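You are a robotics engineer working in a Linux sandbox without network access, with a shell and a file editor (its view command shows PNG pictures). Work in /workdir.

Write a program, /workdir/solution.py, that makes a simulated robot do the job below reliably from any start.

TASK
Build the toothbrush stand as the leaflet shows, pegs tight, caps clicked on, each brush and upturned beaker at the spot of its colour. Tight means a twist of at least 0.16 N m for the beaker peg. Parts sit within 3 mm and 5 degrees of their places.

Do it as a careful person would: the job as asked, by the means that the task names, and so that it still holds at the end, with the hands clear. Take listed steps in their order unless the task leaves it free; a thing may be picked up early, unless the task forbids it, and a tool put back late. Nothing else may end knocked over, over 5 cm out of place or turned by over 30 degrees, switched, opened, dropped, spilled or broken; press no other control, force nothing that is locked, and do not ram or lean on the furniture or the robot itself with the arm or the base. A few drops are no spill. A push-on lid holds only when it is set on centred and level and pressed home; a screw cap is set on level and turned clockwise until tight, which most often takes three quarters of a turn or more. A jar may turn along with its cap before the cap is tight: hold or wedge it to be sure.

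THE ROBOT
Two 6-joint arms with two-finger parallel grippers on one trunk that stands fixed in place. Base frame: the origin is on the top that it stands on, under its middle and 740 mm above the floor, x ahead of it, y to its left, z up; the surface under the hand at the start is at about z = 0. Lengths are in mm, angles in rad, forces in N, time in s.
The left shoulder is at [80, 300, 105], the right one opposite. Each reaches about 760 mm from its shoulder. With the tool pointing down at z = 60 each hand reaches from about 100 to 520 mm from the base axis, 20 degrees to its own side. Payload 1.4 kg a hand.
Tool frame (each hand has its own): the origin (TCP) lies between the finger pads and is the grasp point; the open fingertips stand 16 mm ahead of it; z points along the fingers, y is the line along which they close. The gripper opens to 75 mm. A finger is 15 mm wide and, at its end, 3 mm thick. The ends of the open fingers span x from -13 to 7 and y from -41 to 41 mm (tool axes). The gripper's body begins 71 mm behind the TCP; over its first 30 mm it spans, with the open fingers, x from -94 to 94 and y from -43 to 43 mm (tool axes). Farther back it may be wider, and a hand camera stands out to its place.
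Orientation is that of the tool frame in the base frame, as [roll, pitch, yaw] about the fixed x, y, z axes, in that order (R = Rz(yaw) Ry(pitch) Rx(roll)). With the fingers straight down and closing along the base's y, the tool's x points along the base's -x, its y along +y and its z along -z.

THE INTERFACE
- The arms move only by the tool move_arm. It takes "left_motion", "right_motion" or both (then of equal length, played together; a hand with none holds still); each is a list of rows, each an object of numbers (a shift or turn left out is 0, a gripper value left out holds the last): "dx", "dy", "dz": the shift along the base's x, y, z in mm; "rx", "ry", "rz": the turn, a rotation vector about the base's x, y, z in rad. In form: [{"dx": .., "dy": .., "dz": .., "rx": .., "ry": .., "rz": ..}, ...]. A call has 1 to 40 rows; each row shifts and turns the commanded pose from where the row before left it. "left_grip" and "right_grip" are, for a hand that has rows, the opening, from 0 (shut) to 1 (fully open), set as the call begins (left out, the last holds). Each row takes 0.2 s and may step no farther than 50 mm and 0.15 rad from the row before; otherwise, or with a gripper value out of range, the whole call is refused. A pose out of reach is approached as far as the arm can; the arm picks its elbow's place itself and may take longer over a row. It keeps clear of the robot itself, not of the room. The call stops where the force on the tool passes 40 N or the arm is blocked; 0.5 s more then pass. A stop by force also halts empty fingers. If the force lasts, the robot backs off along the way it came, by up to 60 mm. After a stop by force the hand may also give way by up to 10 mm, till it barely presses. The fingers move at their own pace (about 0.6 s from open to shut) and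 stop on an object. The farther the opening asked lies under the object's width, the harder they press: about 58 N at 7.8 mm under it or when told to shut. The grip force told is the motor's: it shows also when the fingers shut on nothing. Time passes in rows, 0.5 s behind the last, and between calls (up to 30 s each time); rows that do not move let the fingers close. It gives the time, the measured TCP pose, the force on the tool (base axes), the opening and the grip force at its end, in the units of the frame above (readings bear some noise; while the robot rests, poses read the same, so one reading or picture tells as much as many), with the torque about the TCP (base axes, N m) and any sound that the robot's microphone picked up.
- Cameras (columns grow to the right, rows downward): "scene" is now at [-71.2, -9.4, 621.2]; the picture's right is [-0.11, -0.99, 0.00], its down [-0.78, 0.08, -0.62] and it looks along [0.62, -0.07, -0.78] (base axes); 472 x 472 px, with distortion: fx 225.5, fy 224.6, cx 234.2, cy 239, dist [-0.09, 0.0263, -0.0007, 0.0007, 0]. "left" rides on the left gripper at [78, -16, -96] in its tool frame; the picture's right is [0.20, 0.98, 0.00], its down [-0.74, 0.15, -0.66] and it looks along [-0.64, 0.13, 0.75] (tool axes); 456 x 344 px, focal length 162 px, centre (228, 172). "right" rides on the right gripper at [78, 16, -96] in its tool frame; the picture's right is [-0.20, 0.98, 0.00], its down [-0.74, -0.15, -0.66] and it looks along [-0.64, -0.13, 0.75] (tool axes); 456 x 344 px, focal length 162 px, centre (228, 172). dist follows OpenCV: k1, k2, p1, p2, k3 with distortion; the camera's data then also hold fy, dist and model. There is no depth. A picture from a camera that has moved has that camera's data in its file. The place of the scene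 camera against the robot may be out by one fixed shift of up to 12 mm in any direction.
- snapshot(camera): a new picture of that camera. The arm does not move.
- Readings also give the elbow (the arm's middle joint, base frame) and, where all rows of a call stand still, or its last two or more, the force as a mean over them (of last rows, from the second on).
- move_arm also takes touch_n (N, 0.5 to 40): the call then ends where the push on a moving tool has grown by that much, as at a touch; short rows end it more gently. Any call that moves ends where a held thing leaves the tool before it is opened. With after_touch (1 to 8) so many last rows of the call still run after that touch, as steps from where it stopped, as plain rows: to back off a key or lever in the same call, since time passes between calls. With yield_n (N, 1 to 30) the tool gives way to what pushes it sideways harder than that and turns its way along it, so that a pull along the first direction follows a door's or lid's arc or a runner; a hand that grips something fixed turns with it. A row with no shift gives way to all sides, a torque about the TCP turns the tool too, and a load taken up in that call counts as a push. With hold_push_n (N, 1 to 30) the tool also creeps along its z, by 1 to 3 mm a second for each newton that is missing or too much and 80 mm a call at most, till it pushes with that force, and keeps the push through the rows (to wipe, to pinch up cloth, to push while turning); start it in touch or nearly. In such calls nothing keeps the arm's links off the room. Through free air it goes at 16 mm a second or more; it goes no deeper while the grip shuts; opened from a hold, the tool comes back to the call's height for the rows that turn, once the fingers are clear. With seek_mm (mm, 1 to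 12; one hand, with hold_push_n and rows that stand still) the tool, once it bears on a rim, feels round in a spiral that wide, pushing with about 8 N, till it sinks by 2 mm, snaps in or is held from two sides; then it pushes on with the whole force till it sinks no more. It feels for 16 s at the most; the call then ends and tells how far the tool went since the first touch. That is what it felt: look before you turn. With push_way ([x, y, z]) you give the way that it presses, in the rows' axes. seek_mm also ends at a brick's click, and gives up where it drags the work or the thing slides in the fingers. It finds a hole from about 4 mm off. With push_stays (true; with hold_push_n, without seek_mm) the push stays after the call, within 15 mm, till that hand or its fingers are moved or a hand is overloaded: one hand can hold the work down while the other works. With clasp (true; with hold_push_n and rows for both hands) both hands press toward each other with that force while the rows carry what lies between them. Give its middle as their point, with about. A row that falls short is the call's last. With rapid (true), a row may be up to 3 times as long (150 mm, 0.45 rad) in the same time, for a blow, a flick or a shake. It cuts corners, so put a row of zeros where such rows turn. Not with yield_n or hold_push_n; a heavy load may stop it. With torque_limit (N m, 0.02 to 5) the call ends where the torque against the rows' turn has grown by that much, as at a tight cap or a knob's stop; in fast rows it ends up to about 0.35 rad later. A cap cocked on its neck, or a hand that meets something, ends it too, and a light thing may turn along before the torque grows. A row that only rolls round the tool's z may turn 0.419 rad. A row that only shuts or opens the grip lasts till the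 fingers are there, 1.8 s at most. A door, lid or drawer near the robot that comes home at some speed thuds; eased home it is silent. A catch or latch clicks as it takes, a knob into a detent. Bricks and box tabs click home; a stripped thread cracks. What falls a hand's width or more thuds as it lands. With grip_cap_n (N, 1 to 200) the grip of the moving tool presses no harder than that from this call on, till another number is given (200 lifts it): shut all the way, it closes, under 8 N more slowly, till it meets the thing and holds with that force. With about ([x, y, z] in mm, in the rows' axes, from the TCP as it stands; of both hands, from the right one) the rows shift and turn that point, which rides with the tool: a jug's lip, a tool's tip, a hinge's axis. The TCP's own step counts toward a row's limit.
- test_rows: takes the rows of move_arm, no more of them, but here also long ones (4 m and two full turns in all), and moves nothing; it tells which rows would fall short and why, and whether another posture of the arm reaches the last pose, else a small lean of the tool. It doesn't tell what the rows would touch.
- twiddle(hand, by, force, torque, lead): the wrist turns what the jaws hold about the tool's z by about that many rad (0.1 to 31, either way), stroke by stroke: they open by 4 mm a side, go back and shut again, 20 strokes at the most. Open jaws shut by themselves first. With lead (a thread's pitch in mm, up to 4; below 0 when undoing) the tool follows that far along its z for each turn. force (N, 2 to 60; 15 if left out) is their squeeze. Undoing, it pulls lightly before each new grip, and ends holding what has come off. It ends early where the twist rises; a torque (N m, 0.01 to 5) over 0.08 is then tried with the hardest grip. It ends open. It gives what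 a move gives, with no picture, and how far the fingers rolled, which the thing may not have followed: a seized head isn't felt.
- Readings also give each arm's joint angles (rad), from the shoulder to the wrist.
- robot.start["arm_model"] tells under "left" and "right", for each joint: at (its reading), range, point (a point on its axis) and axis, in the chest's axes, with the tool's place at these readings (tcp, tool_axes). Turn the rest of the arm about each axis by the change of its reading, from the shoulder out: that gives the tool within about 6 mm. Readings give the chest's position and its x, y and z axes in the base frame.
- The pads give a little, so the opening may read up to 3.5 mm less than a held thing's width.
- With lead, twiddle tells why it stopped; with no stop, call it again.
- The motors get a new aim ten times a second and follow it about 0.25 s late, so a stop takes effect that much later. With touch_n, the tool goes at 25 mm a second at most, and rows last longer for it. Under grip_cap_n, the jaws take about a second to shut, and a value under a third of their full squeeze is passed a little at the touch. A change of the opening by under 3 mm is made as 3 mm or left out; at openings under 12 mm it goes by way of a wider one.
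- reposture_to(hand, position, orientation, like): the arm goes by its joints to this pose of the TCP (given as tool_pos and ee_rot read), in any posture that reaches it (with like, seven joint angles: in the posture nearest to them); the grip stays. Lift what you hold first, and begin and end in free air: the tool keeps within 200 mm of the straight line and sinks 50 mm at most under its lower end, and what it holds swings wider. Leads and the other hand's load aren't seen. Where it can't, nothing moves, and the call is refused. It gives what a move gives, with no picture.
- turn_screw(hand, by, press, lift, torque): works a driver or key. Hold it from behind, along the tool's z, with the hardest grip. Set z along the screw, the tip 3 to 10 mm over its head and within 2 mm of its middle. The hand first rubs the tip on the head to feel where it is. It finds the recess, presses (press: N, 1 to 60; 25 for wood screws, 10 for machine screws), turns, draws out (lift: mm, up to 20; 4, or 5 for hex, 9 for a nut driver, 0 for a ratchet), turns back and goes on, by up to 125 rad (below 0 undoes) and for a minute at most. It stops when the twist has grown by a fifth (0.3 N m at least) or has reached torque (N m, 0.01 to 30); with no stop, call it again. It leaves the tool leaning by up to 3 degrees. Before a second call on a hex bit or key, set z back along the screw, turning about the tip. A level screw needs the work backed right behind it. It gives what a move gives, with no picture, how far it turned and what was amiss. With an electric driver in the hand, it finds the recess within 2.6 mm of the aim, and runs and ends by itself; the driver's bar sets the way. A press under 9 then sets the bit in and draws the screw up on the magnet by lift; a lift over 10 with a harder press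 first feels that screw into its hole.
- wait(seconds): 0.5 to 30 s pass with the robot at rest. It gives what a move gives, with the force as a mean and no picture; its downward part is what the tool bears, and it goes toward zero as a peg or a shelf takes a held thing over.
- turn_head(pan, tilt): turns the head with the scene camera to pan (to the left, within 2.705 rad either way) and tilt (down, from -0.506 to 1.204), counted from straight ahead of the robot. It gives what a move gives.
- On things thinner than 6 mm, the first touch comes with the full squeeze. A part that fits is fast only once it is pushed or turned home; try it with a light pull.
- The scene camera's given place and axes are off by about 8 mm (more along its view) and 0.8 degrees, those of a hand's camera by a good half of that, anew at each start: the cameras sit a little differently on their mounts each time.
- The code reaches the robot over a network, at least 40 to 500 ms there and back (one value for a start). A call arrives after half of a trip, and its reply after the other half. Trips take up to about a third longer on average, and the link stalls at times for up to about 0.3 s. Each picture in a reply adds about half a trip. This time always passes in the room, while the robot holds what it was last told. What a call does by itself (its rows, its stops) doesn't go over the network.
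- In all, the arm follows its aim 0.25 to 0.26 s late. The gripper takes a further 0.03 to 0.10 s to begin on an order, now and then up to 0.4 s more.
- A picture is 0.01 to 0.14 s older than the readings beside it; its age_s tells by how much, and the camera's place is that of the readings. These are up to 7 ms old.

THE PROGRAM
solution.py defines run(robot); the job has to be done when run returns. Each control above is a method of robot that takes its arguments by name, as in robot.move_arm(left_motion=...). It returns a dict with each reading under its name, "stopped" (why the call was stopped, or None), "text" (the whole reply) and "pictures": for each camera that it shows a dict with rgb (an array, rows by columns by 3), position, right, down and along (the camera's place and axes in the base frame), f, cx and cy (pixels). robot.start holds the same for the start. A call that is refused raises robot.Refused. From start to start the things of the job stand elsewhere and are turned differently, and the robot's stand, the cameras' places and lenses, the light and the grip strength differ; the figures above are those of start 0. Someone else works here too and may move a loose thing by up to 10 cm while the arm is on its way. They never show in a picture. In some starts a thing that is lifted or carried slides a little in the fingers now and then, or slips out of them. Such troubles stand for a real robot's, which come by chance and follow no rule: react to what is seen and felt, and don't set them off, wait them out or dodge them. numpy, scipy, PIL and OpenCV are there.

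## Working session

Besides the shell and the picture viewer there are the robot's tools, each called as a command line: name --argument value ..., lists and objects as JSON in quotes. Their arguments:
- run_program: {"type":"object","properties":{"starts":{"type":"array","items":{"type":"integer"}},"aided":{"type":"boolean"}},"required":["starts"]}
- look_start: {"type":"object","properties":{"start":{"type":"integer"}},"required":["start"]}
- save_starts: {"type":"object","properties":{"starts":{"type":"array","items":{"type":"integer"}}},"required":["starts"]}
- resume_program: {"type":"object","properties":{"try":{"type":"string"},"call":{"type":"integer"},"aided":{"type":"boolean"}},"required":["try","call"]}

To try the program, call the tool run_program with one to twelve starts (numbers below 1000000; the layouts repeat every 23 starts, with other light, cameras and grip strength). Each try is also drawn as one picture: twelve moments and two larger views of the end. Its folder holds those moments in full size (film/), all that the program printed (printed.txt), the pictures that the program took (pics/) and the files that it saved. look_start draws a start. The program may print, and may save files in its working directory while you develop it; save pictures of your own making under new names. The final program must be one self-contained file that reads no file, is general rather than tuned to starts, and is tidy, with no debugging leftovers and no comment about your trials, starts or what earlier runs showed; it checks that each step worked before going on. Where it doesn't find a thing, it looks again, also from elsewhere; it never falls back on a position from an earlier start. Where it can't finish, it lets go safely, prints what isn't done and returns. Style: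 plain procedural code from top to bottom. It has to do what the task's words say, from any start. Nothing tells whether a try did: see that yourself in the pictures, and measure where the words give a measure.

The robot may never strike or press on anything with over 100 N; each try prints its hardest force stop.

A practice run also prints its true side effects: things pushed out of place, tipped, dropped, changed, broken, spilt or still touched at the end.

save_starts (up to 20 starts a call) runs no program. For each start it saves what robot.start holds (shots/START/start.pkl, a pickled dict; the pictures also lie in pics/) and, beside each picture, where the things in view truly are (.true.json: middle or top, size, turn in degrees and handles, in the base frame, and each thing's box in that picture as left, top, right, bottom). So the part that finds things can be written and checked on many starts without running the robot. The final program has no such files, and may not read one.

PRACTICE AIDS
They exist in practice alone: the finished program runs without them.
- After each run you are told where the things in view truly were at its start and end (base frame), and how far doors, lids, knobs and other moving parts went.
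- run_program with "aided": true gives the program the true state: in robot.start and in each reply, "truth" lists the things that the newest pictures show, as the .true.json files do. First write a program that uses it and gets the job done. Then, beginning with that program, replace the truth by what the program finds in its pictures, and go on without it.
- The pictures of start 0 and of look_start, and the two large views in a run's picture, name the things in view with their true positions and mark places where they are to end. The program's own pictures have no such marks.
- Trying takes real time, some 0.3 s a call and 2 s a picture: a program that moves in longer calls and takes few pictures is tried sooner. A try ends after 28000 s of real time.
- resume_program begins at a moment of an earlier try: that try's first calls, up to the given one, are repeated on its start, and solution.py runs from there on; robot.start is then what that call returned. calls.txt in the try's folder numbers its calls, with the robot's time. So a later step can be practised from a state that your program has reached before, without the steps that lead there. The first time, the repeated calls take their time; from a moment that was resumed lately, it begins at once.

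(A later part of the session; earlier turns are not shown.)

```bash
cd /workdir; cat > dev/x10.py <<'EOF'
def run(robot):
    set_up(robot);arm=world.arms[0];arm.errors[:]=0;arm.base.pose=arm.shoulder.copy();R=np.random.default_rng(1);out=[]
    mast=world.fixed[0];NB=len(LINK_BALLS);start=arm.command
    def dist(J,ob):
        c,r=robot_balls(arm,J,hand_balls(arm,75.));d=distances(c.reshape(-1,3),ob).reshape(len(J),-1)-r
        return d[:,NB:].min(1) if ob is arm.pedestal else d.min(1)
    for ob,centre,n in((arm.pedestal,[150,300],70),(mast,[-60,70],70)):
        N=60000
        P=np.c_[R.normal(size=(N,2))*50+centre,R.uniform(18,90,N)]
        T=shift(*P.T)@turn(Z,R.uniform(-PI,PI,N))@turn(Y,PI-R.uniform(0,1.1,N))@turn(Z,R.uniform(-PI,PI,N))
        J=joints_for(arm,T,-0.05,0);J=J[~np.isnan(J[:,0])][:4000];d=dist(J,ob);J=J[(d>-9)&(d<-3)];k=0
        for j in J:
            T1=chain(arm.shoulder,j)[6];best=None
            for _ in range(30):
                way=unit(R.normal(size=3))*52;L=shift(*(np.linspace(1,0,30)[:,None]*way).T)@T1;Q=joints_for(arm,L,-0.03,0)
                if np.isnan(Q).any() or L[0,2,3]<15: continue
                D=dist(Q,ob)
                if D[0]>36 and dist(Q,mast if ob is arm.pedestal else arm.pedestal).min()>45: best=L,Q,D;break
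            if not best: continue
            L,Q,D=best
            for _ in range(30):
                mid=np.array([Q[0,0]*R.uniform(0.5,1),R.uniform(-0.3,0.3),R.uniform(1.0,1.7),R.uniform(0.5,1.4),Q[0,4]*R.uniform(0,1),Q[0,5]])
                W=np.r_[np.linspace(arm.joints,mid,5)[1:],np.linspace(mid,Q[0],7)[1:-1]]
                if min(dist(np.linspace(mid,Q[0],20),o).min() for o in(mast,arm.pedestal))>30: break
            else: continue
            poses=np.r_[[start],chain(arm.shoulder,W)[6],L]
            rows=[dict(zip(("dx","dy","dz","rx","ry","rz"),np.r_[b[:3,3]-a[:3,3],untwist(b@inv(a))[3:]].tolist())) for a,b in zip(poses,poses[1:])]
            try: rep=robot.test_rows(left_motion=rows);txt=rep["text"]
            except robot.Refused as e: txt="REFUSED "+str(e)
            out.append((ob.name,Q,D,txt));k+=1
            if k<3: print(ob.name,D.round()[::4],txt[:500])
            if k>=n: break
    pickle.dump(out,open("rows.pkl","wb"));print(len(out))
EOF
python dev/build.py exp=x10.py
```

```text
(no output)
```

run_program --starts '[0]'

```text
start 0: the program ran to its end; ended at 17 s after 75 calls; force stops 0; side effects: none; picture: runs/022_start0/film.png
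truly, at the start (base frame, mm): drip dish middle [486.0, 249.0, 10.0], turned 94.0 degrees; brush bridge middle [436.0, -156.0, 6.0], turned 128.0 degrees; bamboo post middle [378.0, 243.0, 65.0], turned -90.0 degrees; bamboo post middle [378.0, 187.0, 65.0], turned -90.0 degrees; green beaker middle [374.0, -525.0, 43.0], turned -119.0 degrees; orange beaker middle [231.0, -334.0, 43.0], turned 126.0 degrees; red toothbrush middle [365.0, -355.0, 97.0], turned -90.0 degrees; yellow toothbrush middle [365.0, -435.0, 97.0], turned -90.0 degrees; pink toothbrush middle [365.0, -315.0, 97.0], turned -90.0 degrees; black toothbrush middle [365.0, -395.0, 97.0], turned -90.0 degrees; post cap middle [132.0, 37.0, 9.0], turned 167.0 degrees; beaker peg middle [163.0, 344.0, 16.0], turned 74.0 degrees; post cap middle [181.0, 238.0, 9.0], turned 179.0 degrees; beaker peg middle [375.0, 317.0, 16.0], turned -45.0 degrees; mouthwash bottle middle [703.0, 470.0, 107.0], turned -95.0 degrees; lid middle [703.0, 470.0, 202.0], turned -95.0 degrees
truly, at the end (base frame, mm): drip dish middle [486.0, 249.0, 10.0], turned 94.0 degrees; brush bridge middle [436.0, -156.0, 6.0], turned 128.0 degrees; bamboo post middle [378.0, 243.0, 65.0], turned -90.0 degrees; bamboo post middle [378.0, 187.0, 65.0], turned -90.0 degrees; green beaker middle [374.0, -525.0, 43.0], turned -119.0 degrees; orange beaker middle [231.0, -334.0, 43.0], turned 126.0 degrees; red toothbrush middle [365.0, -355.0, 97.0], turned -90.0 degrees; yellow toothbrush middle [365.0, -435.0, 97.0], turned -90.0 degrees; pink toothbrush middle [365.0, -315.0, 97.0], turned -90.0 degrees; black toothbrush middle [365.0, -395.0, 97.0], turned -90.0 degrees; post cap middle [132.0, 37.0, 9.0], turned 167.0 degrees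; beaker peg middle [163.0, 344.0, 16.0], turned 74.0 degrees; post cap middle [181.0, 238.0, 9.0], turned 179.0 degrees; beaker peg middle [375.0, 317.0, 16.0], turned -45.0 degrees; mouthwash bottle middle [703.0, 470.0, 107.0], turned -95.0 degrees; lid middle [703.0, 470.0, 202.0], turned -95.0 degrees
pedestal [39. 33. 27. 21. 15.  9.  4. -2.] left hand would fall short: row 17, 18, 19, 20, 21, 22, 23, 24, 25, 26, 27, 28, 29, 30, 31, 32, 33, 34, 35, 36, 37, 38, 39 (row 17: the arm would meet the robot's body; short by 4.0 mm and 0.0 rad; no clear posture reaches the last pose from here; it does with the tool turned by [-0.471, 0.209, 0.07] rad about the base axes)
pedestal [42. 35. 29. 23. 16. 10.  4. -3.] left hand would fall short: row 27, 28, 29, 30, 31, 32, 33, 34, 35, 36, 37, 38, 39 (row 27: the arm would meet the robot's body; short by 5.0 mm and 0.0 rad; no clear posture reaches the last pose from here; it does with the tool turned by [-0.175, 0.192, 0.017] rad about the base axes)
mast [36. 30. 24. 18. 11.  5. -1. -7.] left hand would fall short: row 14, 15, 16, 17, 18, 19, 20, 21, 22, 23, 24, 25, 26, 27, 28, 29, 30, 31, 32, 33, 34, 35, 36, 37, 38, 39 (row 14: the arm would meet the robot's body; short by 3.0 mm and 0.0 rad; no clear posture reaches the last pose from here)
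mast [38. 32. 26. 19. 12.  5. -2. -6.] left hand would fall short: row 16, 17, 18, 19, 20, 21, 22, 23, 24, 25, 26, 27, 28, 29, 30, 31, 32, 33, 34, 35, 36, 37, 38, 39 (row 16: the arm would meet the robot's body; short by 4.0 mm and 0.0 rad; no clear posture reaches the last pose from here)
75
```

```bash
cd /workdir/dev; cat > an17.py <<'EOF'
from fake import *
import re
m,v=truth_world(0);W=m.world;a=W.arms[0];a.errors[:]=0;a.base.pose=a.shoulder.copy()
out=pickle.load(open('/workdir/runs/022_start0/rows.pkl','rb'));NB=len(m.LINK_BALLS);NH=NB+len(m.HAND_BALLS);NC=NH+len(m.CAMERA_BALLS)
res=[]
for name,Q,D,txt in out:
    ob=a.pedestal if name=='pedestal' else W.fixed[0]
    r=re.search(r'\(row (\d+): (.*?); short by ([\d.]+)',txt)
    if not r: print(name,'none',txt[:80]);continue
    i=int(r[1])-10
    if i<1 or 'body' not in r[2]: res.append((name,'early',r[1],r[2]));continue
    i=max(i-float(r[3])/1.79,0);q=Q[int(i)]+(Q[int(i)+1]-Q[int(i)])*(i%1)
    c,rad=m.robot_balls(a,q,m.hand_balls(a,75.));d=m.distances(c,ob)-rad
    if name=='pedestal': d[:NB]=99
    k=d.argmin();loc=m.carry(inv(m.chain(a.shoulder,q)[6]),c[k]) if 0 else None
    res.append((name,'LHCF'[np.searchsorted([NB,NH,NC],k,'right')],'%.0f r%.0f'%(d[k],rad[k]),k,(c[k]-ob.pose[:3,3]).round(),'L%.0f H%.0f C%.0f F%.0f'%(d[:NB].min(),d[NB:NH].min(),d[NH:NC].min(),d[NC:].min())))
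for r in sorted(res,key=lambda r:(r[0],r[1])): print(*r)
EOF
OMP_NUM_THREADS=1 python an17.py
```

```text
pedestal none every row is in reach
pedestal none every row is in reach
pedestal none every row is in reach
pedestal none every row is in reach
pedestal none every row is in reach
pedestal none every row is in reach
pedestal none every row is in reach
pedestal none every row is in reach
pedestal none every row is in reach
pedestal none every row is in reach
pedestal none every row is in reach
pedestal none every row is in reach
mast F 32 r3 51 [ 12.   9. 130.] L127 H70 C63 F32
mast F 32 r3 33 [77. 36. 76.] L158 H85 C84 F32
mast F 3 r4 52 [49. 33. 39.] L111 H52 C27 F3
mast F 32 r14 68 [ 12. -14. 160.] L117 H53 C128 F32
mast F 4 r4 35 [ 5. 50. 58.] L84 H39 C68 F4
pedestal C 32 r21 29 [ 36.  15. 198.] L99 H43 C32 F40
pedestal C 19 r21 29 [ 52. -10. 185.] L99 H69 C19 F64
pedestal C 12 r21 29 [ 84. -24. 117.] L99 H78 C12 F77
pedestal C 3 r21 29 [ 37. -69. 136.] L99 H59 C3 F49
pedestal C 32 r21 29 [ -1. -14. 198.] L99 H34 C32 F44
pedestal C 3 r21 29 [ 79. -10. 158.] L99 H79 C3 F59
pedestal C 3 r21 29 [ 78.   2. 130.] L99 H70 C3 F52
pedestal C 26 r21 29 [-14. -11. 192.] L99 H31 C26 F39
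pedestal C 16 r21 29 [ 40. -83. 136.] L99 H29 C16 F17
pedestal C 19 r21 29 [ 90.  30. 142.] L99 H76 C19 F59
pedestal C 7 r21 29 [ 80. -19. 120.] L99 H74 C7 F91
pedestal C 2 r21 29 [ 74.  23. 136.] L99 H92 C2 F89
pedestal C -0 r21 29 [ 42. -63. 136.] L99 H75 C-0 F38
pedestal C 1 r21 29 [ 74.  23. 162.] L99 H35 C1 F17
pedestal C 3 r21 29 [ 32. -69.  84.] L99 H34 C3 F48
pedestal C 3 r21 29 [ 28. -71.  92.] L99 H53 C3 F51
pedestal F 8 r14 67 [ 22. -73. 130.] L99 H21 C48 F8
pedestal F 32 r6 38 [ 64. -64.  74.] L99 H48 C41 F32
pedestal F 9 r14 65 [ 58. -50. 123.] L99 H22 C45 F9
pedestal F 10 r14 65 [ 77. -11. 129.] L99 H18 C27 F10
pedestal F 17 r14 65 [ 85.   2. 105.] L99 H31 C23 F17
pedestal F 17 r14 47 [ 83. -12. 110.] L99 H24 C39 F17
pedestal F 18 r14 66 [84. -6. 89.] L99 H34 C76 F18
pedestal F 14 r14 50 [ 29.  76. 100.] L99 H33 C99 F14
pedestal F 15 r14 47 [ 64.  52. 105.] L99 H27 C45 F15
pedestal F 20 r14 47 [ 85. -19.  98.] L99 H26 C32 F20
pedestal F 17 r14 47 [ 79. -26.  92.] L99 H39 C43 F17
pedestal F 17 r14 66 [ 78. -29.  97.] L99 H32 C71 F17
pedestal F 8 r3 51 [ 49. -35.  37.] L99 H39 C65 F8
pedestal F 14 r14 47 [ 79.  24. 111.] L99 H24 C35 F14
pedestal F 4 r14 66 [ 70. -20. 132.] L99 H21 C47 F4
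pedestal F 14 r4 34 [68. 14. 71.] L99 H28 C38 F14
pedestal F 12 r14 47 [ 63. -49. 119.] L99 H28 C62 F12
pedestal F 16 r14 47 [ 79.  26. 110.] L99 H29 C60 F16
pedestal F 13 r9 43 [71. 18. 75.] L99 H37 C98 F13
pedestal F 11 r14 68 [ 66. -44. 120.] L99 H28 C97 F11
pedestal F 16 r14 68 [ 64. -51.  80.] L99 H34 C87 F16
pedestal F -0 r3 33 [39. 36. 58.] L99 H45 C74 F-0
pedestal F -1 r3 33 [ 46. -24.  45.] L99 H37 C27 F-1
pedestal F 11 r14 47 [ 78.  -3. 111.] L99 H24 C47 F11
pedestal F 12 r14 47 [ 60.  56. 150.] L99 H17 C40 F12
pedestal F -3 r3 33 [45. 21. 46.] L99 H28 C14 F-3
pedestal F 9 r14 47 [ 77.  -8. 125.] L99 H15 C22 F9
pedestal F 18 r14 65 [ 86.   0. 102.] L99 H30 C24 F18
pedestal F 40 r14 68 [ 48. -94.  67.] L99 H55 C99 F40
pedestal F 16 r14 65 [ 82.  12. 107.] L99 H32 C41 F16
pedestal F 4 r14 47 [ 52.  53. 146.] L99 H16 C37 F4
pedestal F 12 r4 34 [68.  2. 84.] L99 H18 C38 F12
pedestal F 12 r14 48 [ 21.  78. 121.] L99 H33 C82 F12
pedestal F 17 r14 47 [ 70.  46. 100.] L99 H34 C66 F17
pedestal F 5 r4 52 [51. 90. 17.] L99 H31 C56 F5
pedestal F 7 r14 47 [ 68.  34. 132.] L99 H24 C57 F7
pedestal F 32 r4 52 [86. 23. 93.] L99 H40 C48 F32
pedestal F 13 r14 49 [ 71.  40. 118.] L99 H28 C75 F13
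pedestal F 33 r3 33 [ 86. -10.  51.] L99 H71 C36 F33
pedestal F 12 r14 65 [70. 32. 75.] L99 H26 C47 F12
pedestal F 12 r14 47 [ 76.  25. 126.] L99 H21 C24 F12
pedestal H 33 r14 27 [101.  27. 177.] L99 H33 C43 F35
```

```bash
cd /workdir; cat > dev/x11.py <<'EOF'
def run(robot):
    set_up(robot);R=np.random.default_rng(1);out=[];mast=world.fixed[0];world.things=[];NB=len(LINK_BALLS)
    def dist(arm,J,ob):
        c,r=robot_balls(arm,J,hand_balls(arm,63.));d=distances(c.reshape(-1,3),ob).reshape(len(J),-1)-r
        return d[:,NB:].min(1) if ob is arm.pedestal else d.min(1)
    for arm,n in zip(world.arms,(110,40)):
        arm.errors[:]=0;arm.base.pose=arm.shoulder.copy();start=arm.command;N=20000
        P=np.c_[R.normal(size=(N,2))*[20,15]+[-115,-20*arm.sign],R.uniform(30,75,N)]
        T=shift(*P.T)@turn(Z,R.uniform(-PI,PI,N))@turn(Y,PI-R.uniform(0,1.25,N))@turn(Z,R.uniform(-PI,PI,N))
        J=joints_for(arm,T,0,0);J=J[~np.isnan(J[:,0])][:5000];d=dist(arm,J,mast);J=J[(d>-12)&(d<5)];k=0;print(len(J))
        for j in J:
            T1=chain(arm.shoulder,j)[6];best=None
            for _ in range(30):
                way=unit(R.normal(size=3)+[-1,-2*arm.sign,0])*58;L=shift(*(np.linspace(1,0,26)[:,None]*way).T)@T1;Q=joints_for(arm,L,0,0)
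                if np.isnan(Q).any() or L[0,2,3]<15: continue
                D=dist(arm,Q,mast)
                if D[0]>42 and dist(arm,Q,arm.pedestal).min()>45: best=L,Q,D;break
            if not best: continue
            L,Q,D=best
            for _ in range(60):
                mid=np.array([Q[0,0],R.uniform(-0.9,0.3),R.uniform(1.0,2.2),R.uniform(0.3,1.4),Q[0,4]*R.uniform(0,1),Q[0,5]])
                one=mid.copy();one[0]=arm.joints[0]
                if min(dist(arm,np.r_[np.linspace(one,mid,20),np.linspace(mid,Q[0],20)],o).min() for o in(mast,arm.pedestal))>40: break
            else: continue
            W=np.r_[np.linspace(arm.joints,one,3)[1:],np.linspace(one,mid,9)[1:],np.linspace(mid,Q[0],6)[1:-1]]
            poses=np.r_[[start],chain(arm.shoulder,W)[6],L]
            rows=[dict(zip(("dx","dy","dz","rx","ry","rz"),np.r_[b[:3,3]-a[:3,3],untwist(b@inv(a))[3:]].tolist())) for a,b in zip(poses,poses[1:])]
            try: rep=robot.test_rows(**{arm.side+"_motion":rows});txt=rep["text"]
            except robot.Refused as e: txt="REFUSED "+str(e)
            out.append((arm.side,Q,D,txt));k+=1
            if k>=n: break
    pickle.dump(out,open("rows.pkl","wb"));print(len(out))
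EOF
python dev/build.py exp=x11.py
```

```text
(no output)
```

resume_program --try "022_start0" --call 1

```text
start 0: the program crashed; ended at 0 s after 0 calls; force stops 0; side effects: none; picture: runs/023_start0/film.png
truly, at the start (base frame, mm): drip dish middle [486.0, 249.0, 10.0], turned 94.0 degrees; brush bridge middle [436.0, -156.0, 6.0], turned 128.0 degrees; bamboo post middle [378.0, 243.0, 65.0], turned -90.0 degrees; bamboo post middle [378.0, 187.0, 65.0], turned -90.0 degrees; green beaker middle [374.0, -525.0, 43.0], turned -119.0 degrees; orange beaker middle [231.0, -334.0, 43.0], turned 126.0 degrees; red toothbrush middle [365.0, -355.0, 97.0], turned -90.0 degrees; yellow toothbrush middle [365.0, -435.0, 97.0], turned -90.0 degrees; pink toothbrush middle [365.0, -315.0, 97.0], turned -90.0 degrees; black toothbrush middle [365.0, -395.0, 97.0], turned -90.0 degrees; post cap middle [132.0, 37.0, 9.0], turned 167.0 degrees; beaker peg middle [163.0, 344.0, 16.0], turned 74.0 degrees; post cap middle [181.0, 238.0, 9.0], turned 179.0 degrees; beaker peg middle [375.0, 317.0, 16.0], turned -45.0 degrees; mouthwash bottle middle [703.0, 470.0, 107.0], turned -95.0 degrees; lid middle [703.0, 470.0, 202.0], turned -95.0 degrees
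truly, at the end (base frame, mm): drip dish middle [486.0, 249.0, 10.0], turned 94.0 degrees; brush bridge middle [436.0, -156.0, 6.0], turned 128.0 degrees; bamboo post middle [378.0, 243.0, 65.0], turned -90.0 degrees; bamboo post middle [378.0, 187.0, 65.0], turned -90.0 degrees; green beaker middle [374.0, -525.0, 43.0], turned -119.0 degrees; orange beaker middle [231.0, -334.0, 43.0], turned 126.0 degrees; red toothbrush middle [365.0, -355.0, 97.0], turned -90.0 degrees; yellow toothbrush middle [365.0, -435.0, 97.0], turned -90.0 degrees; pink toothbrush middle [365.0, -315.0, 97.0], turned -90.0 degrees; black toothbrush middle [365.0, -395.0, 97.0], turned -90.0 degrees; post cap middle [132.0, 37.0, 9.0], turned 167.0 degrees; beaker peg middle [163.0, 344.0, 16.0], turned 74.0 degrees; post cap middle [181.0, 238.0, 9.0], turned 179.0 degrees; beaker peg middle [375.0, 317.0, 16.0], turned -45.0 degrees; mouthwash bottle middle [703.0, 470.0, 107.0], turned -95.0 degrees; lid middle [703.0, 470.0, 202.0], turned -95.0 degrees
Traceback (most recent call last):
  File "solution.py", line 2063, in run
    set_up(robot);R=np.random.default_rng(1);out=[];mast=world.fixed[0];world.things=[];NB=len(LINK_BALLS)
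    ~~~~~~^^^^^^^
  File "solution.py", line 1901, in set_up
    mount, joints = inv(tool) @ given_pose(start["pictures"][side]), solve(shoulder, tool)
                                           ~~~~~~~~~~~~~~~~~^^^^^^
KeyError: 'left'
```

run_program --starts '[0]'

```text
start 0: the program ran to its end; ended at 46 s after 26 calls; force stops 0; side effects: none; picture: runs/024_start0/film.png
truly, at the start (base frame, mm): drip dish middle [486.0, 249.0, 10.0], turned 94.0 degrees; brush bridge middle [436.0, -156.0, 6.0], turned 128.0 degrees; bamboo post middle [378.0, 243.0, 65.0], turned -90.0 degrees; bamboo post middle [378.0, 187.0, 65.0], turned -90.0 degrees; green beaker middle [374.0, -525.0, 43.0], turned -119.0 degrees; orange beaker middle [231.0, -334.0, 43.0], turned 126.0 degrees; red toothbrush middle [365.0, -355.0, 97.0], turned -90.0 degrees; yellow toothbrush middle [365.0, -435.0, 97.0], turned -90.0 degrees; pink toothbrush middle [365.0, -315.0, 97.0], turned -90.0 degrees; black toothbrush middle [365.0, -395.0, 97.0], turned -90.0 degrees; post cap middle [132.0, 37.0, 9.0], turned 167.0 degrees; beaker peg middle [163.0, 344.0, 16.0], turned 74.0 degrees; post cap middle [181.0, 238.0, 9.0], turned 179.0 degrees; beaker peg middle [375.0, 317.0, 16.0], turned -45.0 degrees; mouthwash bottle middle [703.0, 470.0, 107.0], turned -95.0 degrees; lid middle [703.0, 470.0, 202.0], turned -95.0 degrees
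truly, at the end (base frame, mm): drip dish middle [486.0, 249.0, 10.0], turned 94.0 degrees; brush bridge middle [436.0, -156.0, 6.0], turned 128.0 degrees; bamboo post middle [378.0, 243.0, 65.0], turned -90.0 degrees; bamboo post middle [378.0, 187.0, 65.0], turned -90.0 degrees; green beaker middle [374.0, -525.0, 43.0], turned -119.0 degrees; orange beaker middle [231.0, -334.0, 43.0], turned 126.0 degrees; red toothbrush middle [365.0, -355.0, 97.0], turned -90.0 degrees; yellow toothbrush middle [365.0, -435.0, 97.0], turned -90.0 degrees; pink toothbrush middle [365.0, -315.0, 97.0], turned -90.0 degrees; black toothbrush middle [365.0, -395.0, 97.0], turned -90.0 degrees; post cap middle [132.0, 37.0, 9.0], turned 167.0 degrees; beaker peg middle [163.0, 344.0, 16.0], turned 74.0 degrees; post cap middle [181.0, 238.0, 9.0], turned 179.0 degrees; beaker peg middle [375.0, 317.0, 16.0], turned -45.0 degrees; mouthwash bottle middle [703.0, 470.0, 107.0], turned -95.0 degrees; lid middle [703.0, 470.0, 202.0], turned -95.0 degrees
630
684
26
```

```bash
cd /workdir/dev; cat > an18.py <<'EOF'
from fake import *
import re
m,v=truth_world(0);W=m.world
for a in W.arms: a.errors[:]=0;a.base.pose=a.shoulder.copy()
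out=pickle.load(open(sorted(glob.glob('/workdir/runs/02*_start0/rows.pkl'))[-1],'rb'));NB=len(m.LINK_BALLS);NH=NB+len(m.HAND_BALLS);NC=NH+len(m.CAMERA_BALLS)
res=[];ob=W.fixed[0]
for side,Q,D,txt in out:
    a=W.arms[side=='right']
    r=re.search(r'\(row (\d+): (.*?); short by ([\d.]+)',txt)
    if not r: i=25;tag='ok'
    else:
        i=int(r[1])-15;tag='stop'
        if i<1 or 'body' not in r[2]: res.append((side,'early',r[1],r[2]));continue
        i=max(i-float(r[3])/2.32,0)
    q=Q[int(i)]+(Q[min(int(i)+1,25)]-Q[int(i)])*(i%1)
    c,rad=m.robot_balls(a,q,m.hand_balls(a,75.));d=m.distances(c,ob)-rad;k=d.argmin()
    res.append((tag,'LHCF'[np.searchsorted([NB,NH,NC],k,'right')],'%.0f r%.0f'%(d[k],rad[k]),side[0],'i%.0f'%i,c[k].round(),'L%.0f H%.0f C%.0f F%.0f'%(d[:NB].min(),d[NB:NH].min(),d[NH:NC].min(),d[NC:].min())))
import collections
print(collections.Counter((r[0],r[3]) for r in res if r[1]=='early'),collections.Counter(r[0] for r in res))
for r in sorted([r for r in res if r[1]!='early'],key=lambda r:(r[0],r[1]))[::2]: print(*r)
EOF
OMP_NUM_THREADS=1 python an18.py
```

```text
Counter({('left', "the arm can't take that pose from this posture"): 1}) Counter({'ok': 22, 'stop': 3, 'left': 1})
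ok C -6 r21 l i25 [-55.  35. 114.] L19 H35 C-6 F65
ok C -8 r21 r i25 [-29. -33. 162.] L19 H26 C-8 F42
ok C 4 r21 r i25 [ 10. -36. 103.] L19 H17 C4 F28
ok F -7 r14 l i25 [-83.  27. 177.] L56 H12 C87 F-7
ok F -7 r14 l i25 [-46.  27. 158.] L72 H15 C72 F-7
ok F -0 r14 l i25 [-90.  24. 157.] L58 H10 C79 F-0
ok F -12 r14 r i25 [-47. -22. 129.] L61 H12 C68 F-12
ok F -12 r14 r i25 [-65. -18. 123.] L13 H5 C2 F-12
ok F -8 r14 r i25 [-65. -26. 159.] L55 H11 C88 F-8
ok F -11 r14 r i25 [-52. -23. 152.] L64 H13 C67 F-11
ok L 1 r44 l i25 [-155.   65.  286.] L1 H22 C2 F47
stop C 4 r21 l i24 [  4.  30. 119.] L15 H13 C4 F28
stop C -6 r21 r i23 [-10. -30. 129.] L55 H26 C-6 F32
```

```bash
cd /workdir/dev; cat > an19.py <<'EOF'
from st import *
res=[]
P=np.array([[-0.35*z,0,z] for z in range(20,400,20)])
for f in sorted(glob.glob('/workdir/runs/0[01]*/st_*.pkl')):
    try: st,(cam,pic),first=pickle.load(open(f,'rb'))
    except Exception: continue
    if cam=='scene': continue
    x,y,z=S.carry(np.linalg.inv(S.given_pose(pic)),P).T
    res.append((((abs(x)<1.3*z)&(y>-z)&(y<0.1*z)).sum(),f))
res.sort(reverse=True);print(res[:12])
ims=[]
for n,f in res[:24:4]:
    v,_=restore(f);im=cv2.resize(v.rgb.astype(np.uint8),None,fx=1.5,fy=1.5)[:380]
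    to=np.linalg.inv(S.eye_of(v)[0])
    for sol in S.world.fixed[0].solids:
        for a,b in sol.corners[sol.edges[:,:2]]:
            p=S.carry(to,np.linspace(a,b,25));p=p[p[:,2]>20]
            for u in S.pixels_of(v,p): cv2.circle(im,tuple(map(int,np.clip((u+.5)*1.5,-99,2000))),0,(255,255,0))
    ims.append(im)
cv2.imwrite('/workdir/v/st.png',np.vstack([np.hstack(ims[i:i+2]) for i in range(0,6,2)])[...,::-1])
EOF
OMP_NUM_THREADS=1 python an19.py
```

```text
[(np.int64(13), '/workdir/runs/014_start3/st_0191.pkl'), (np.int64(12), '/workdir/runs/014_start3/st_0219.pkl'), (np.int64(12), '/workdir/runs/014_start3/st_0123.pkl'), (np.int64(12), '/workdir/runs/009_start0/st_0066.pkl'), (np.int64(12), '/workdir/runs/009_start0/st_0031.pkl'), (np.int64(11), '/workdir/runs/014_start3/st_0151.pkl'), (np.int64(10), '/workdir/runs/014_start3/st_0176.pkl'), (np.int64(10), '/workdir/runs/013_start0/st_0010.pkl'), (np.int64(9), '/workdir/runs/014_start1/st_0022.pkl'), (np.int64(8), '/workdir/runs/009_start0/st_0044.pkl'), (np.int64(7), '/workdir/runs/018_start5/st_0020.pkl'), (np.int64(7), '/workdir/runs/018_start5/st_0010.pkl')]
```

View /workdir/v/st.png

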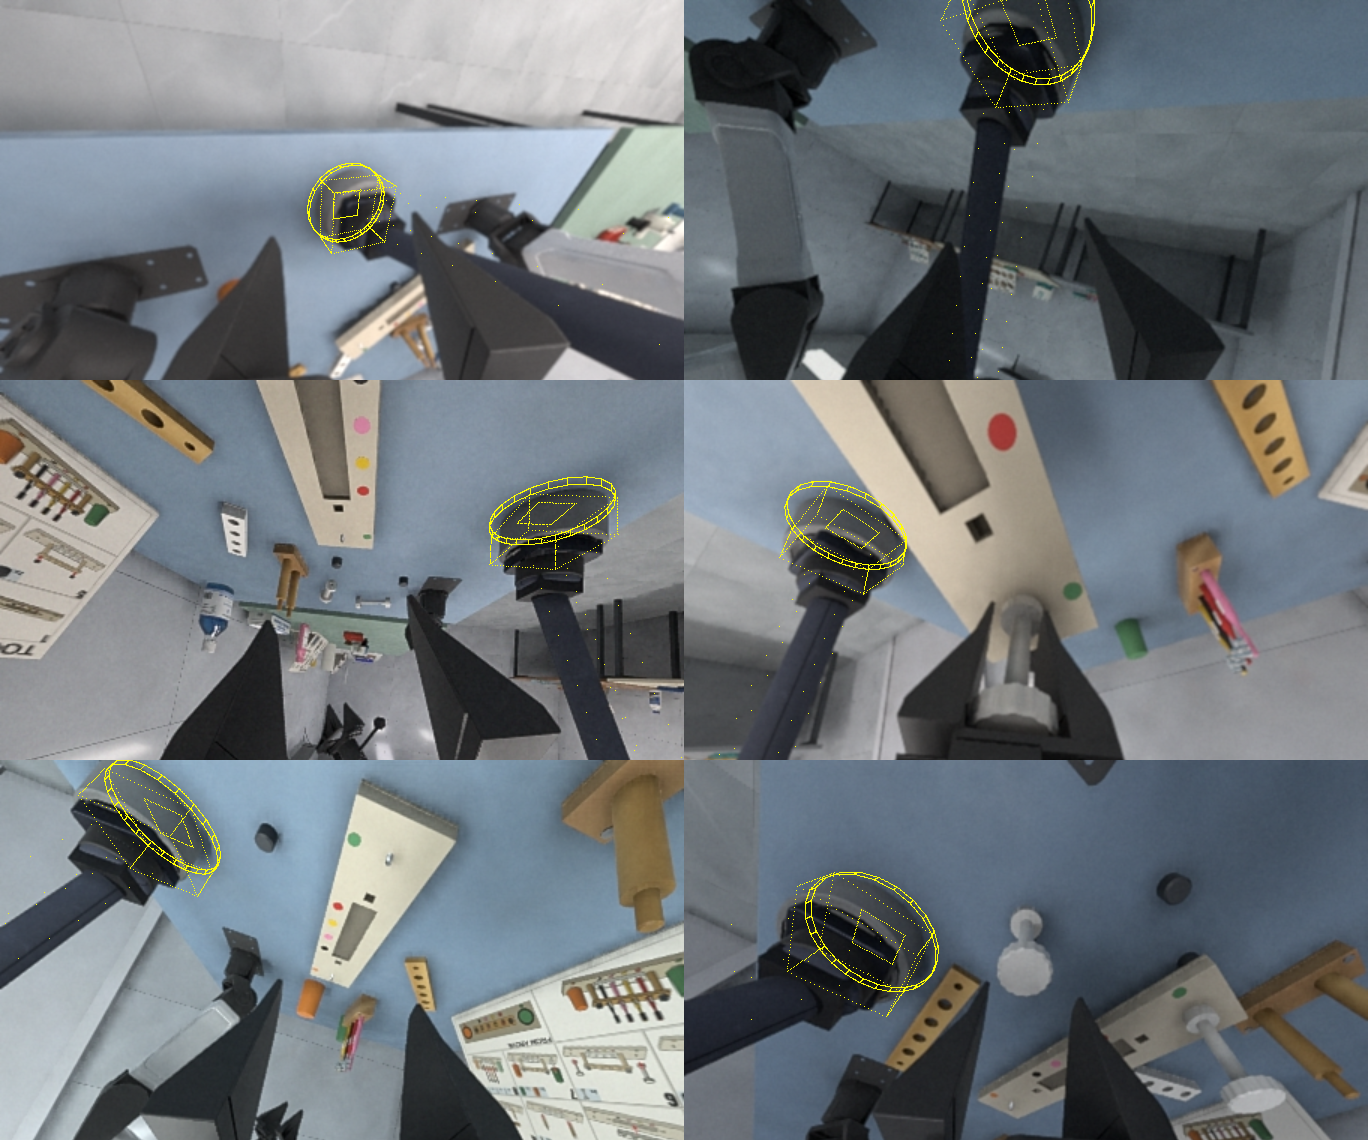

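```bash
cd /workdir/dev; cat > an20.py <<'EOF'
from st import *
from scipy.optimize import differential_evolution
F=['014_start3/st_0191','014_start3/st_0219','014_start3/st_0123','009_start0/st_0066','009_start0/st_0031','014_start3/st_0151','014_start3/st_0176','014_start1/st_0022','009_start0/st_0044','018_start5/st_0020']
V=[]
for f in F:
    v,_=restore('/workdir/runs/%s.pkl'%f);to=np.linalg.inv(S.eye_of(v)[0])
    blue=((v.colours[...,2]<-0.45)&(v.colours[...,0]<0.2)).astype(np.float32);fing=((v.colours[...,2]<-0.45)&(v.colours[...,0]>=0.2)).astype(np.float32)
    V.append((v,to,cv2.GaussianBlur(blue,(0,0),1.2),cv2.GaussianBlur(1-blue-fing,(0,0),1.2)))
zs=np.arange(110,400,10.)
def lines(p,to,grow):
    x0,y0,sl,w=p;c=np.c_[x0+sl*zs,y0+0*zs,zs];c=S.carry(to,c);d=S.unit(c[-1]-c[0]);n=S.unit(np.cross(d,c[0]))
    return c+n*(w/2+grow),c-n*(w/2+grow)
def score(p):
    s=0
    for v,to,b,o in V:
        for grow,im in((-3,b),(3,o)):
            for L in lines(p,to,grow):
                u=S.pixels_of(v,L);ok=(L[:,2]>30)&(u[:,0]>0)&(u[:,0]<455)&(u[:,1]>0)&(u[:,1]<250)
                s+=((S.lookup(im,u[None])[0]-0.5)*ok).sum()
    return -s
r=differential_evolution(score,[(-40,50),(-15,15),(-0.5,0.05),(20,60)],seed=1,maxiter=25,popsize=10);print(r.x,r.fun)
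ims=[]
for v,to,b,o in V[:9]:
    im=v.rgb.astype(np.uint8)[:260].copy()
    for L in lines(r.x,to,0):
        for u in S.pixels_of(v,L[L[:,2]>30]): cv2.circle(im,tuple(map(int,np.clip(u+.5,-99,2000))),1,(255,255,0))
    for sol in [S.box(-5,0,50,90,62,62)]:
        for a,b in sol.corners[sol.edges[:,:2]]:
            p=S.carry(to,np.linspace(a,b,45));p=p[p[:,2]>20]
            for u in S.pixels_of(v,p): cv2.circle(im,tuple(map(int,np.clip(u+.5,-99,2000))),0,(255,0,0))
    ims.append(im)
cv2.imwrite('/workdir/v/st.png',np.vstack([np.hstack(ims[i:i+3]) for i in range(0,9,3)])[...,::-1])
EOF
OMP_NUM_THREADS=1 python an20.py
```

```text
[30.74  2.9  -0.34 30.47] -107.30850219726562
```

View /workdir/v/st.png

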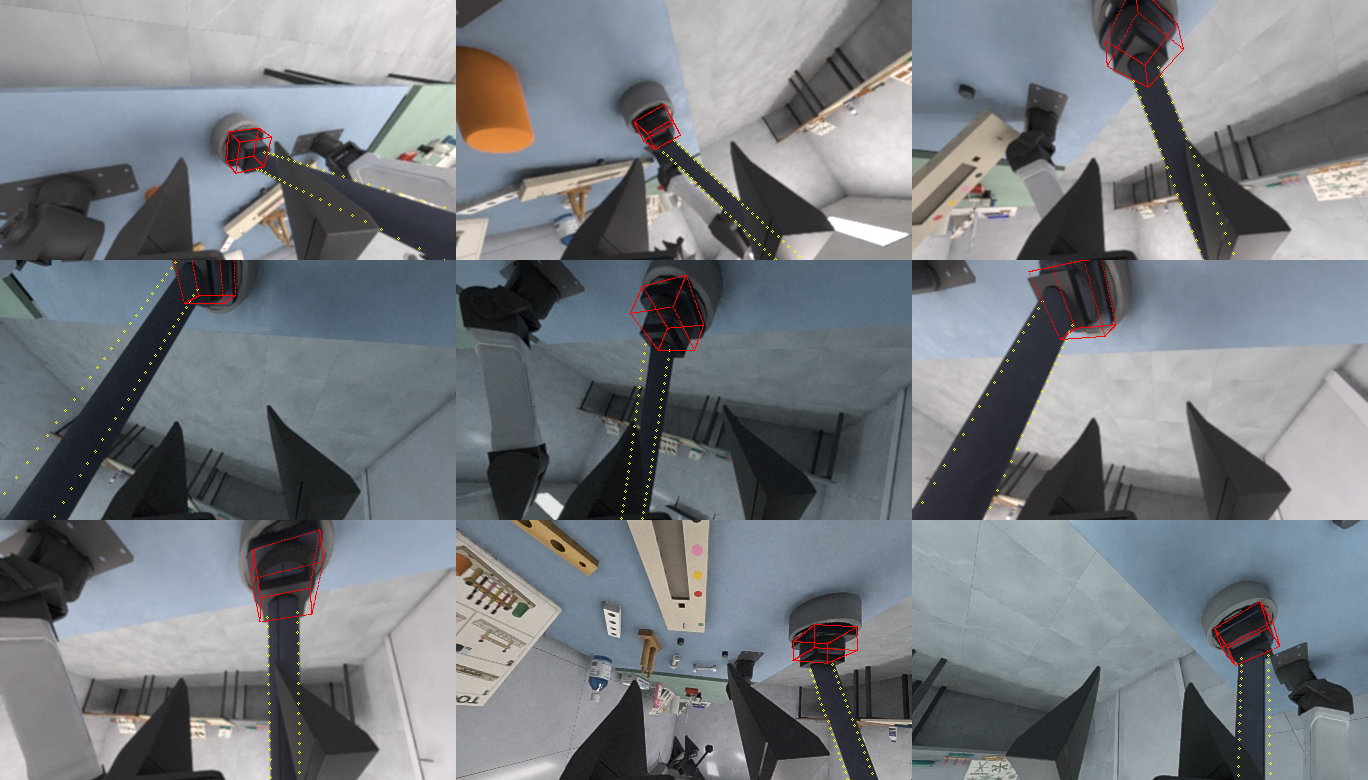

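```bash
cd /workdir/dev; python - <<'EOF'
s=open('an20.py').read()
s=s.replace("to=np.linalg.inv(S.eye_of(v)[0])\n","r=pickle.load(open('/workdir/shots/%s/start.pkl'%f.split('/')[0][9:],'rb'))['pictures']['scene']['right'];pan=np.arctan2(r[0],-r[1]);print(f,pan);to=np.linalg.inv(S.eye_of(v)[0])@S.turn(2,pan)\n")
s=s.replace("[S.box(-5,0,50,90,62,62)]","[S.box(0,0,50,100,76,66),S.cone(0,0,0,45,100,100)]")
open('an20.py','w').write(s)
EOF
OMP_NUM_THREADS=1 python an20.py; python - <<'EOF'
import pickle,numpy as np
for s in range(23):
    st=pickle.load(open(f'/workdir/shots/{s}/start.pkl','rb'));p=st['pictures']['scene'];r=p['right'];print(s,np.round(np.arctan2(r[0],-r[1]),2),np.round(p['position']),end='; ')
print([k for k in st])
EOF
```

```text
014_start3/st_0191 -0.2362956729282321
014_start3/st_0219 -0.2362956729282321
014_start3/st_0123 -0.2362956729282321
009_start0/st_0066 -0.10540038926868998
009_start0/st_0031 -0.10540038926868998
014_start3/st_0151 -0.2362956729282321
014_start3/st_0176 -0.2362956729282321
014_start1/st_0022 -0.1547096136163485
009_start0/st_0044 -0.10540038926868998
018_start5/st_0020 -0.06825104797039724
[39.16 -1.75 -0.41 32.65] -114.9403076171875
0 -0.11 [-71.  -9. 621.]; 1 -0.15 [-74. -13. 619.]; 2 -0.14 [-75. -12. 617.]; 3 -0.24 [-89. -17. 604.]; 4 -0.06 [-71.  -5. 620.]; 5 -0.07 [-83.  -5. 609.]; 6 -0.14 [-75. -12. 617.]; 7 -0.1 [-87.  -7. 605.]; 8 -0.13 [-67. -12. 627.]; 9 0.5 [-99.  33. 602.]; 10 -0.24 [-66. -24. 632.]; 11 -0.1 [-90.  -7. 603.]; 12 -0.13 [-76. -11. 616.]; 13 -0.19 [-88. -14. 605.]; 14 -0.23 [-79. -19. 614.]; 15 0.41 [-100.   26.  600.]; 16 -0.22 [-86. -17. 607.]; 17 -0.29 [-87. -21. 608.]; 18 -0.16 [-71. -15. 622.]; 19 -0.14 [-96.  -9. 598.]; 20 -0.23 [-75. -20. 619.]; 21 -0.2 [-77. -17. 616.]; 22 0.34 [-95.  23. 602.];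 ['stopped', 'text', 'time_s', 'left_tool_pos', 'left_ee_rot', 'left_force', 'left_wrist_torque', 'left_finger_gap', 'left_grasp_force', 'left_joint angles', 'left_elbow', 'right_tool_pos', 'right_ee_rot', 'right_force', 'right_wrist_torque', 'right_finger_gap', 'right_grasp_force', 'right_joint angles', 'right_elbow', 'chest position', 'chest axes', 'head pan, tilt', 'pictures', 'arm_model']
```

View /workdir/v/st.png

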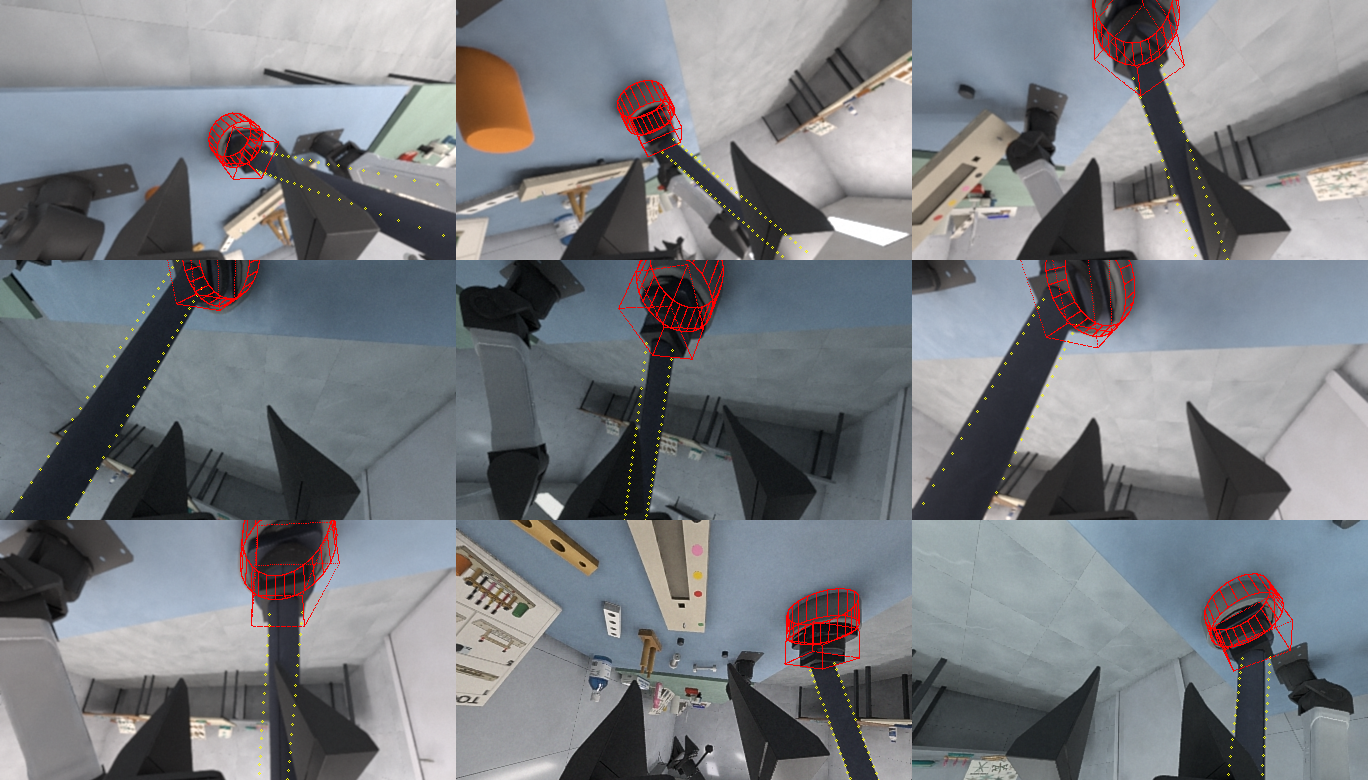

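```bash
cd /workdir; cat > v/e4.py <<'EOF'
import sys;sys.path.insert(0,'/workdir/dev')
from ed import sub
sub('y_setup','''    square = np.array([(-20, -20, 0), (20, -20, 0), (20, 20, 0), (-20, 20, 0)])
    mast = [cone(0, 0, 0, 8, 116, 116), box(0, 0, 8, 50, 84, 84), loft(square, square + [-245, 0, 700])]
    world.fixed.append(Bag(name="mast", paint="dark", solids=mast, pose=shift(), holder=None))
''','''    square = np.array([(-18, -17, 90), (18, -17, 90), (18, 17, 90), (-18, 17, 90)])
    mast = [cone(0, 0, 0, 45, 108, 104), box(0, 0, 45, 100, 76, 66), loft(square, square + [-210, 0, 610])]
    world.fixed.append(Bag(name="mast", paint="dark", solids=mast, pose=shift(), holder=None))
''')
sub('g_plan','''        padding = 25 * (thing is arm.pedestal or thing is other.pedestal) * (sizes[near] > 10)
''','''        padding = PADDING.get(thing.name, 0) * (sizes[near] > 10)
''')
sub('g_plan','''SIGHT = 40.0
''','''SIGHT = 40.0
PADDING = {"pedestal": 20, "mast": 5}
''')
sub('g_plan','things.append(Bag(pose=fixture.pose,','things.append(Bag(name="room", pose=fixture.pose,')
sub('g_plan','def route(arm, goal, gap, margin=20):','def route(arm, goal, gap):')
sub('g_plan','''    for count, spread in ((0, 0), (150, 0.15), (300, 0.3), (400, 0.5), (500, 0.8)):''',
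'''    for count, spread, margin in ((0, 0, 20), (150, 0.15, 20), (300, 0.3, 20), (400, 0.5, 20), (400, 0.15, 12), (500, 0.8, 12),
                                  (500, 0.3, 7)):''')
sub('i_survey','box(0, back - 55, 0, 220, 2000, 110)','box(0, back - 80, 0, 220, 2000, 160)')
sub('b_parts','holds=[(x, 13, 32, 10) for x in (0, -36, 36)]','holds=[(x, 13, 32, 10) for x in (0, -30, 30, -58, 58)]')
sub('b_parts','holds=[(x, 8, 34, 10) for x in (0, -36, 36)]','holds=[(x, 8, 34, 10) for x in (0, -36, 36, -68, 68)]')
sub('b_parts','''    "peg": kind(PEG, 24, [lying(14, 18, 82.5), shift()], holds=[(0, 88.7, 35.5, reach) for reach in (4, -3)]),''',
'''    "peg": kind(PEG, 24, [lying(14, 18, 82.5), shift()], holds=[(0, 88.7, 35.5, 4), (0, 88.7, 35.5, -3), (0, 45, 12, 8)]),''')
sub('j_grasp','''    if reached.any():
        room = clearance(arm, joints[:, reached].reshape(-1, 6), grasps.width[0] + 2 * thing.kind.spare, ignoring=thing).reshape(6, -1)
        costs[k[0][reached], k[1][reached]] += np.where(room.min(0) > 0.5, (2 / (np.maximum(room, 0) + 1)).sum(0), np.inf)
''','''    for width in np.unique(grasps.width[k[0][reached]]):
        some = reached & (grasps.width[k[0]] == width)
        room = clearance(arm, joints[:, some].reshape(-1, 6), width + 2 * thing.kind.spare, ignoring=thing).reshape(6, -1)
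        costs[k[0][some], k[1][some]] += np.where(room.min(0) > 0.5, (2 / (np.maximum(room, 0) + 1)).sum(0), np.inf)
''')
sub('j_grasp','''    costs[k] += np.where(reached, 0.5 * (1 + tools[k][:, 2, 2]) + 0.3 * joints[0, :, 4] ** 2 + 0.05 * joints[0, :, 5] ** 2, np.inf)
''','''    strain = 0.3 * joints[0, :, 4] ** 2 + 0.05 * joints[0, :, 5] ** 2 + 8 * np.maximum(0.75 - joints[..., 2].min(0), 0)
    costs[k] += np.where(reached, 0.5 * (1 + tools[k][:, 2, 2]) + strain, np.inf)
''')
sub('j_grasp','''    costs = costs.reshape(2, costs.shape[1], thing.kind.symmetry, -1)
''','''    if joint is JOINTS["peg"]:
        costs += 40 / np.maximum((costs < np.inf).sum(2, keepdims=True), 1)
    costs = costs.reshape(2, costs.shape[1], thing.kind.symmetry, -1)
''')
sub('j_grasp','''    """A pose of a thing with the costs of both arms. Grasps that its symmetry makes alike count as their best one."""''',
'''    """A pose of a thing with the costs of both arms. Grasps that its symmetry makes alike count as their best one.

    On its stud, a peg costs the more the fewer of them there are, as the strokes get short.
    """''')
EOF
python v/e4.py; sed -i 's/m.box(0,back-55,0,220,2000,110)/m.box(0,back-80,0,220,2000,160)/' dev/fake.py; cd dev;  export OMP_NUM_THREADS=1; (python t8.py 0,18,4,9,22,15 0 > ../v/t8_a.txt 2>&1 &) ; python t8.py 10,17,2,6,14,13 0 > ../v/t8_b.txt 2>&1; sleep 20; cat ../v/t8_a.txt ../v/t8_b.txt
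```

```text
0 46s  | dish l0:7 | post l0:6 l22:6 | brid r0:7 | cap r0:7 l0:7 | peg l-52:17 l0:8(4.2) l60:15 r0:8(4.2) | beak r22:7 r22:7 | brus r60:7 r60:8 r75:9 r75:9
18 46s  | dish l0:7 | post l0:6 l22:6 | brid r0:7 | cap l0:7 r30:8 | peg r-52:17 l0:8(4.2) l60:15 r0:8(4.2) | beak r22:6 r22:7 | brus r60:7 r60:8 r75:9 r75:9
4 50s  | dish l0:7 | post l0:6 l22:6 | brid r-15:16 r0:7 | cap l0:7 r30:9 | peg l52:15 l0:8(4.2) l-45:15 r0:8(4.2) | beak r22:6 r-30:7 | brus r60:7 r60:8 r75:9 r75:9
9 83s  | dish l-15:7 | post l0:6 l0:6 | brid l7:8 | cap l7:7 l7:7 | peg l75:15 l0:8(4.2) l112:21 l68:15 l0:8(3.1) | beak l-15:17 NOROUTE1 NOROUTE2 l7:6 l-15:12 r15:6 | brus r68:9 r68:10 l-15:14 r60:8 l52:16 r68:9
22 62s  | dish l0:7 | post l0:6 l0:6 | brid l7:8 | cap l7:7 l7:7 | peg l-45:14 l0:8(4.2) l-112:22 l52:15 l0:8(3.1) | beak l30:7 l38:8 NOROUTE1 NOROUTE2 | brus r68:9 r68:10 l-15:14 r60:8 l52:16 r68:9
10 56s  | dish l15:8 | post l0:6 l30:6 | brid r0:7 | cap r0:7 r7:7 | peg l82:21 l52:15 r0:8(3.8) r-52:23 r0:16(2.3) | beak r15:6 r0:14 l52:8 | brus r60:8 r75:10 FAIL-red FAIL-dark
17 53s  | dish r-15:7 | post l0:6 l30:6 | brid r22:7 | cap r0:7 r7:8 | peg l-105:21 l68:15 r0:8(3.8) l-45:23 r0:16(2.3) | beak r15:7 r-7:14 NOROUTE2 l52:8 | brus r60:8 r75:10 r60:24 r30:17 l75:11 FAIL-dark
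2 55s  | dish l0:7 | post l0:6 l22:6 | brid l7:7 | cap l0:7 r0:7 | peg l68:15 r0:8(4.2) l82:21 l60:15 l0:8(4.2) | beak r22:7 l52:10 | brus r60:7 r60:8 r75:9 r75:9
6 57s  | dish r-7:7 | post l0:6 l22:6 | brid r0:7 | cap l0:7 r0:7 | peg l-52:18 l0:8(4.2) l52:15 r0:8(4.2) | beak r22:6 l52:9 | brus r60:7 r60:8 r75:9 r75:9
14 49s  | dish r-15:7 | post l0:6 l30:6 | brid r0:7 | cap r0:7 r-15:7 | peg l60:15 l0:8(4.1) l105:21 l60:15 r0:9(2.6) | beak r15:6 r22:7 | brus r60:8 r68:8 r75:9 r75:9
13 45s  | dish r7:9 | post l0:6 l22:6 | brid r0:7 | cap l0:7 r22:8 | peg l68:15 l0:8(4.2) l-45:15 r0:8(4.2) | beak r22:7 r-30:7 | brus r60:7 r60:8 r75:9 r75:9
```

save_starts --starts '[42,53,65,76]'

```text
shots/42: start.pkl, pics/000_scene.true.json, pics/000_right.true.json, pics/000_left.true.json
shots/53: start.pkl, pics/000_scene.true.json, pics/000_right.true.json, pics/000_left.true.json
shots/65: start.pkl, pics/000_scene.true.json, pics/000_right.true.json, pics/000_left.true.json
shots/76: start.pkl, pics/000_scene.true.json, pics/000_right.true.json, pics/000_left.true.json
```

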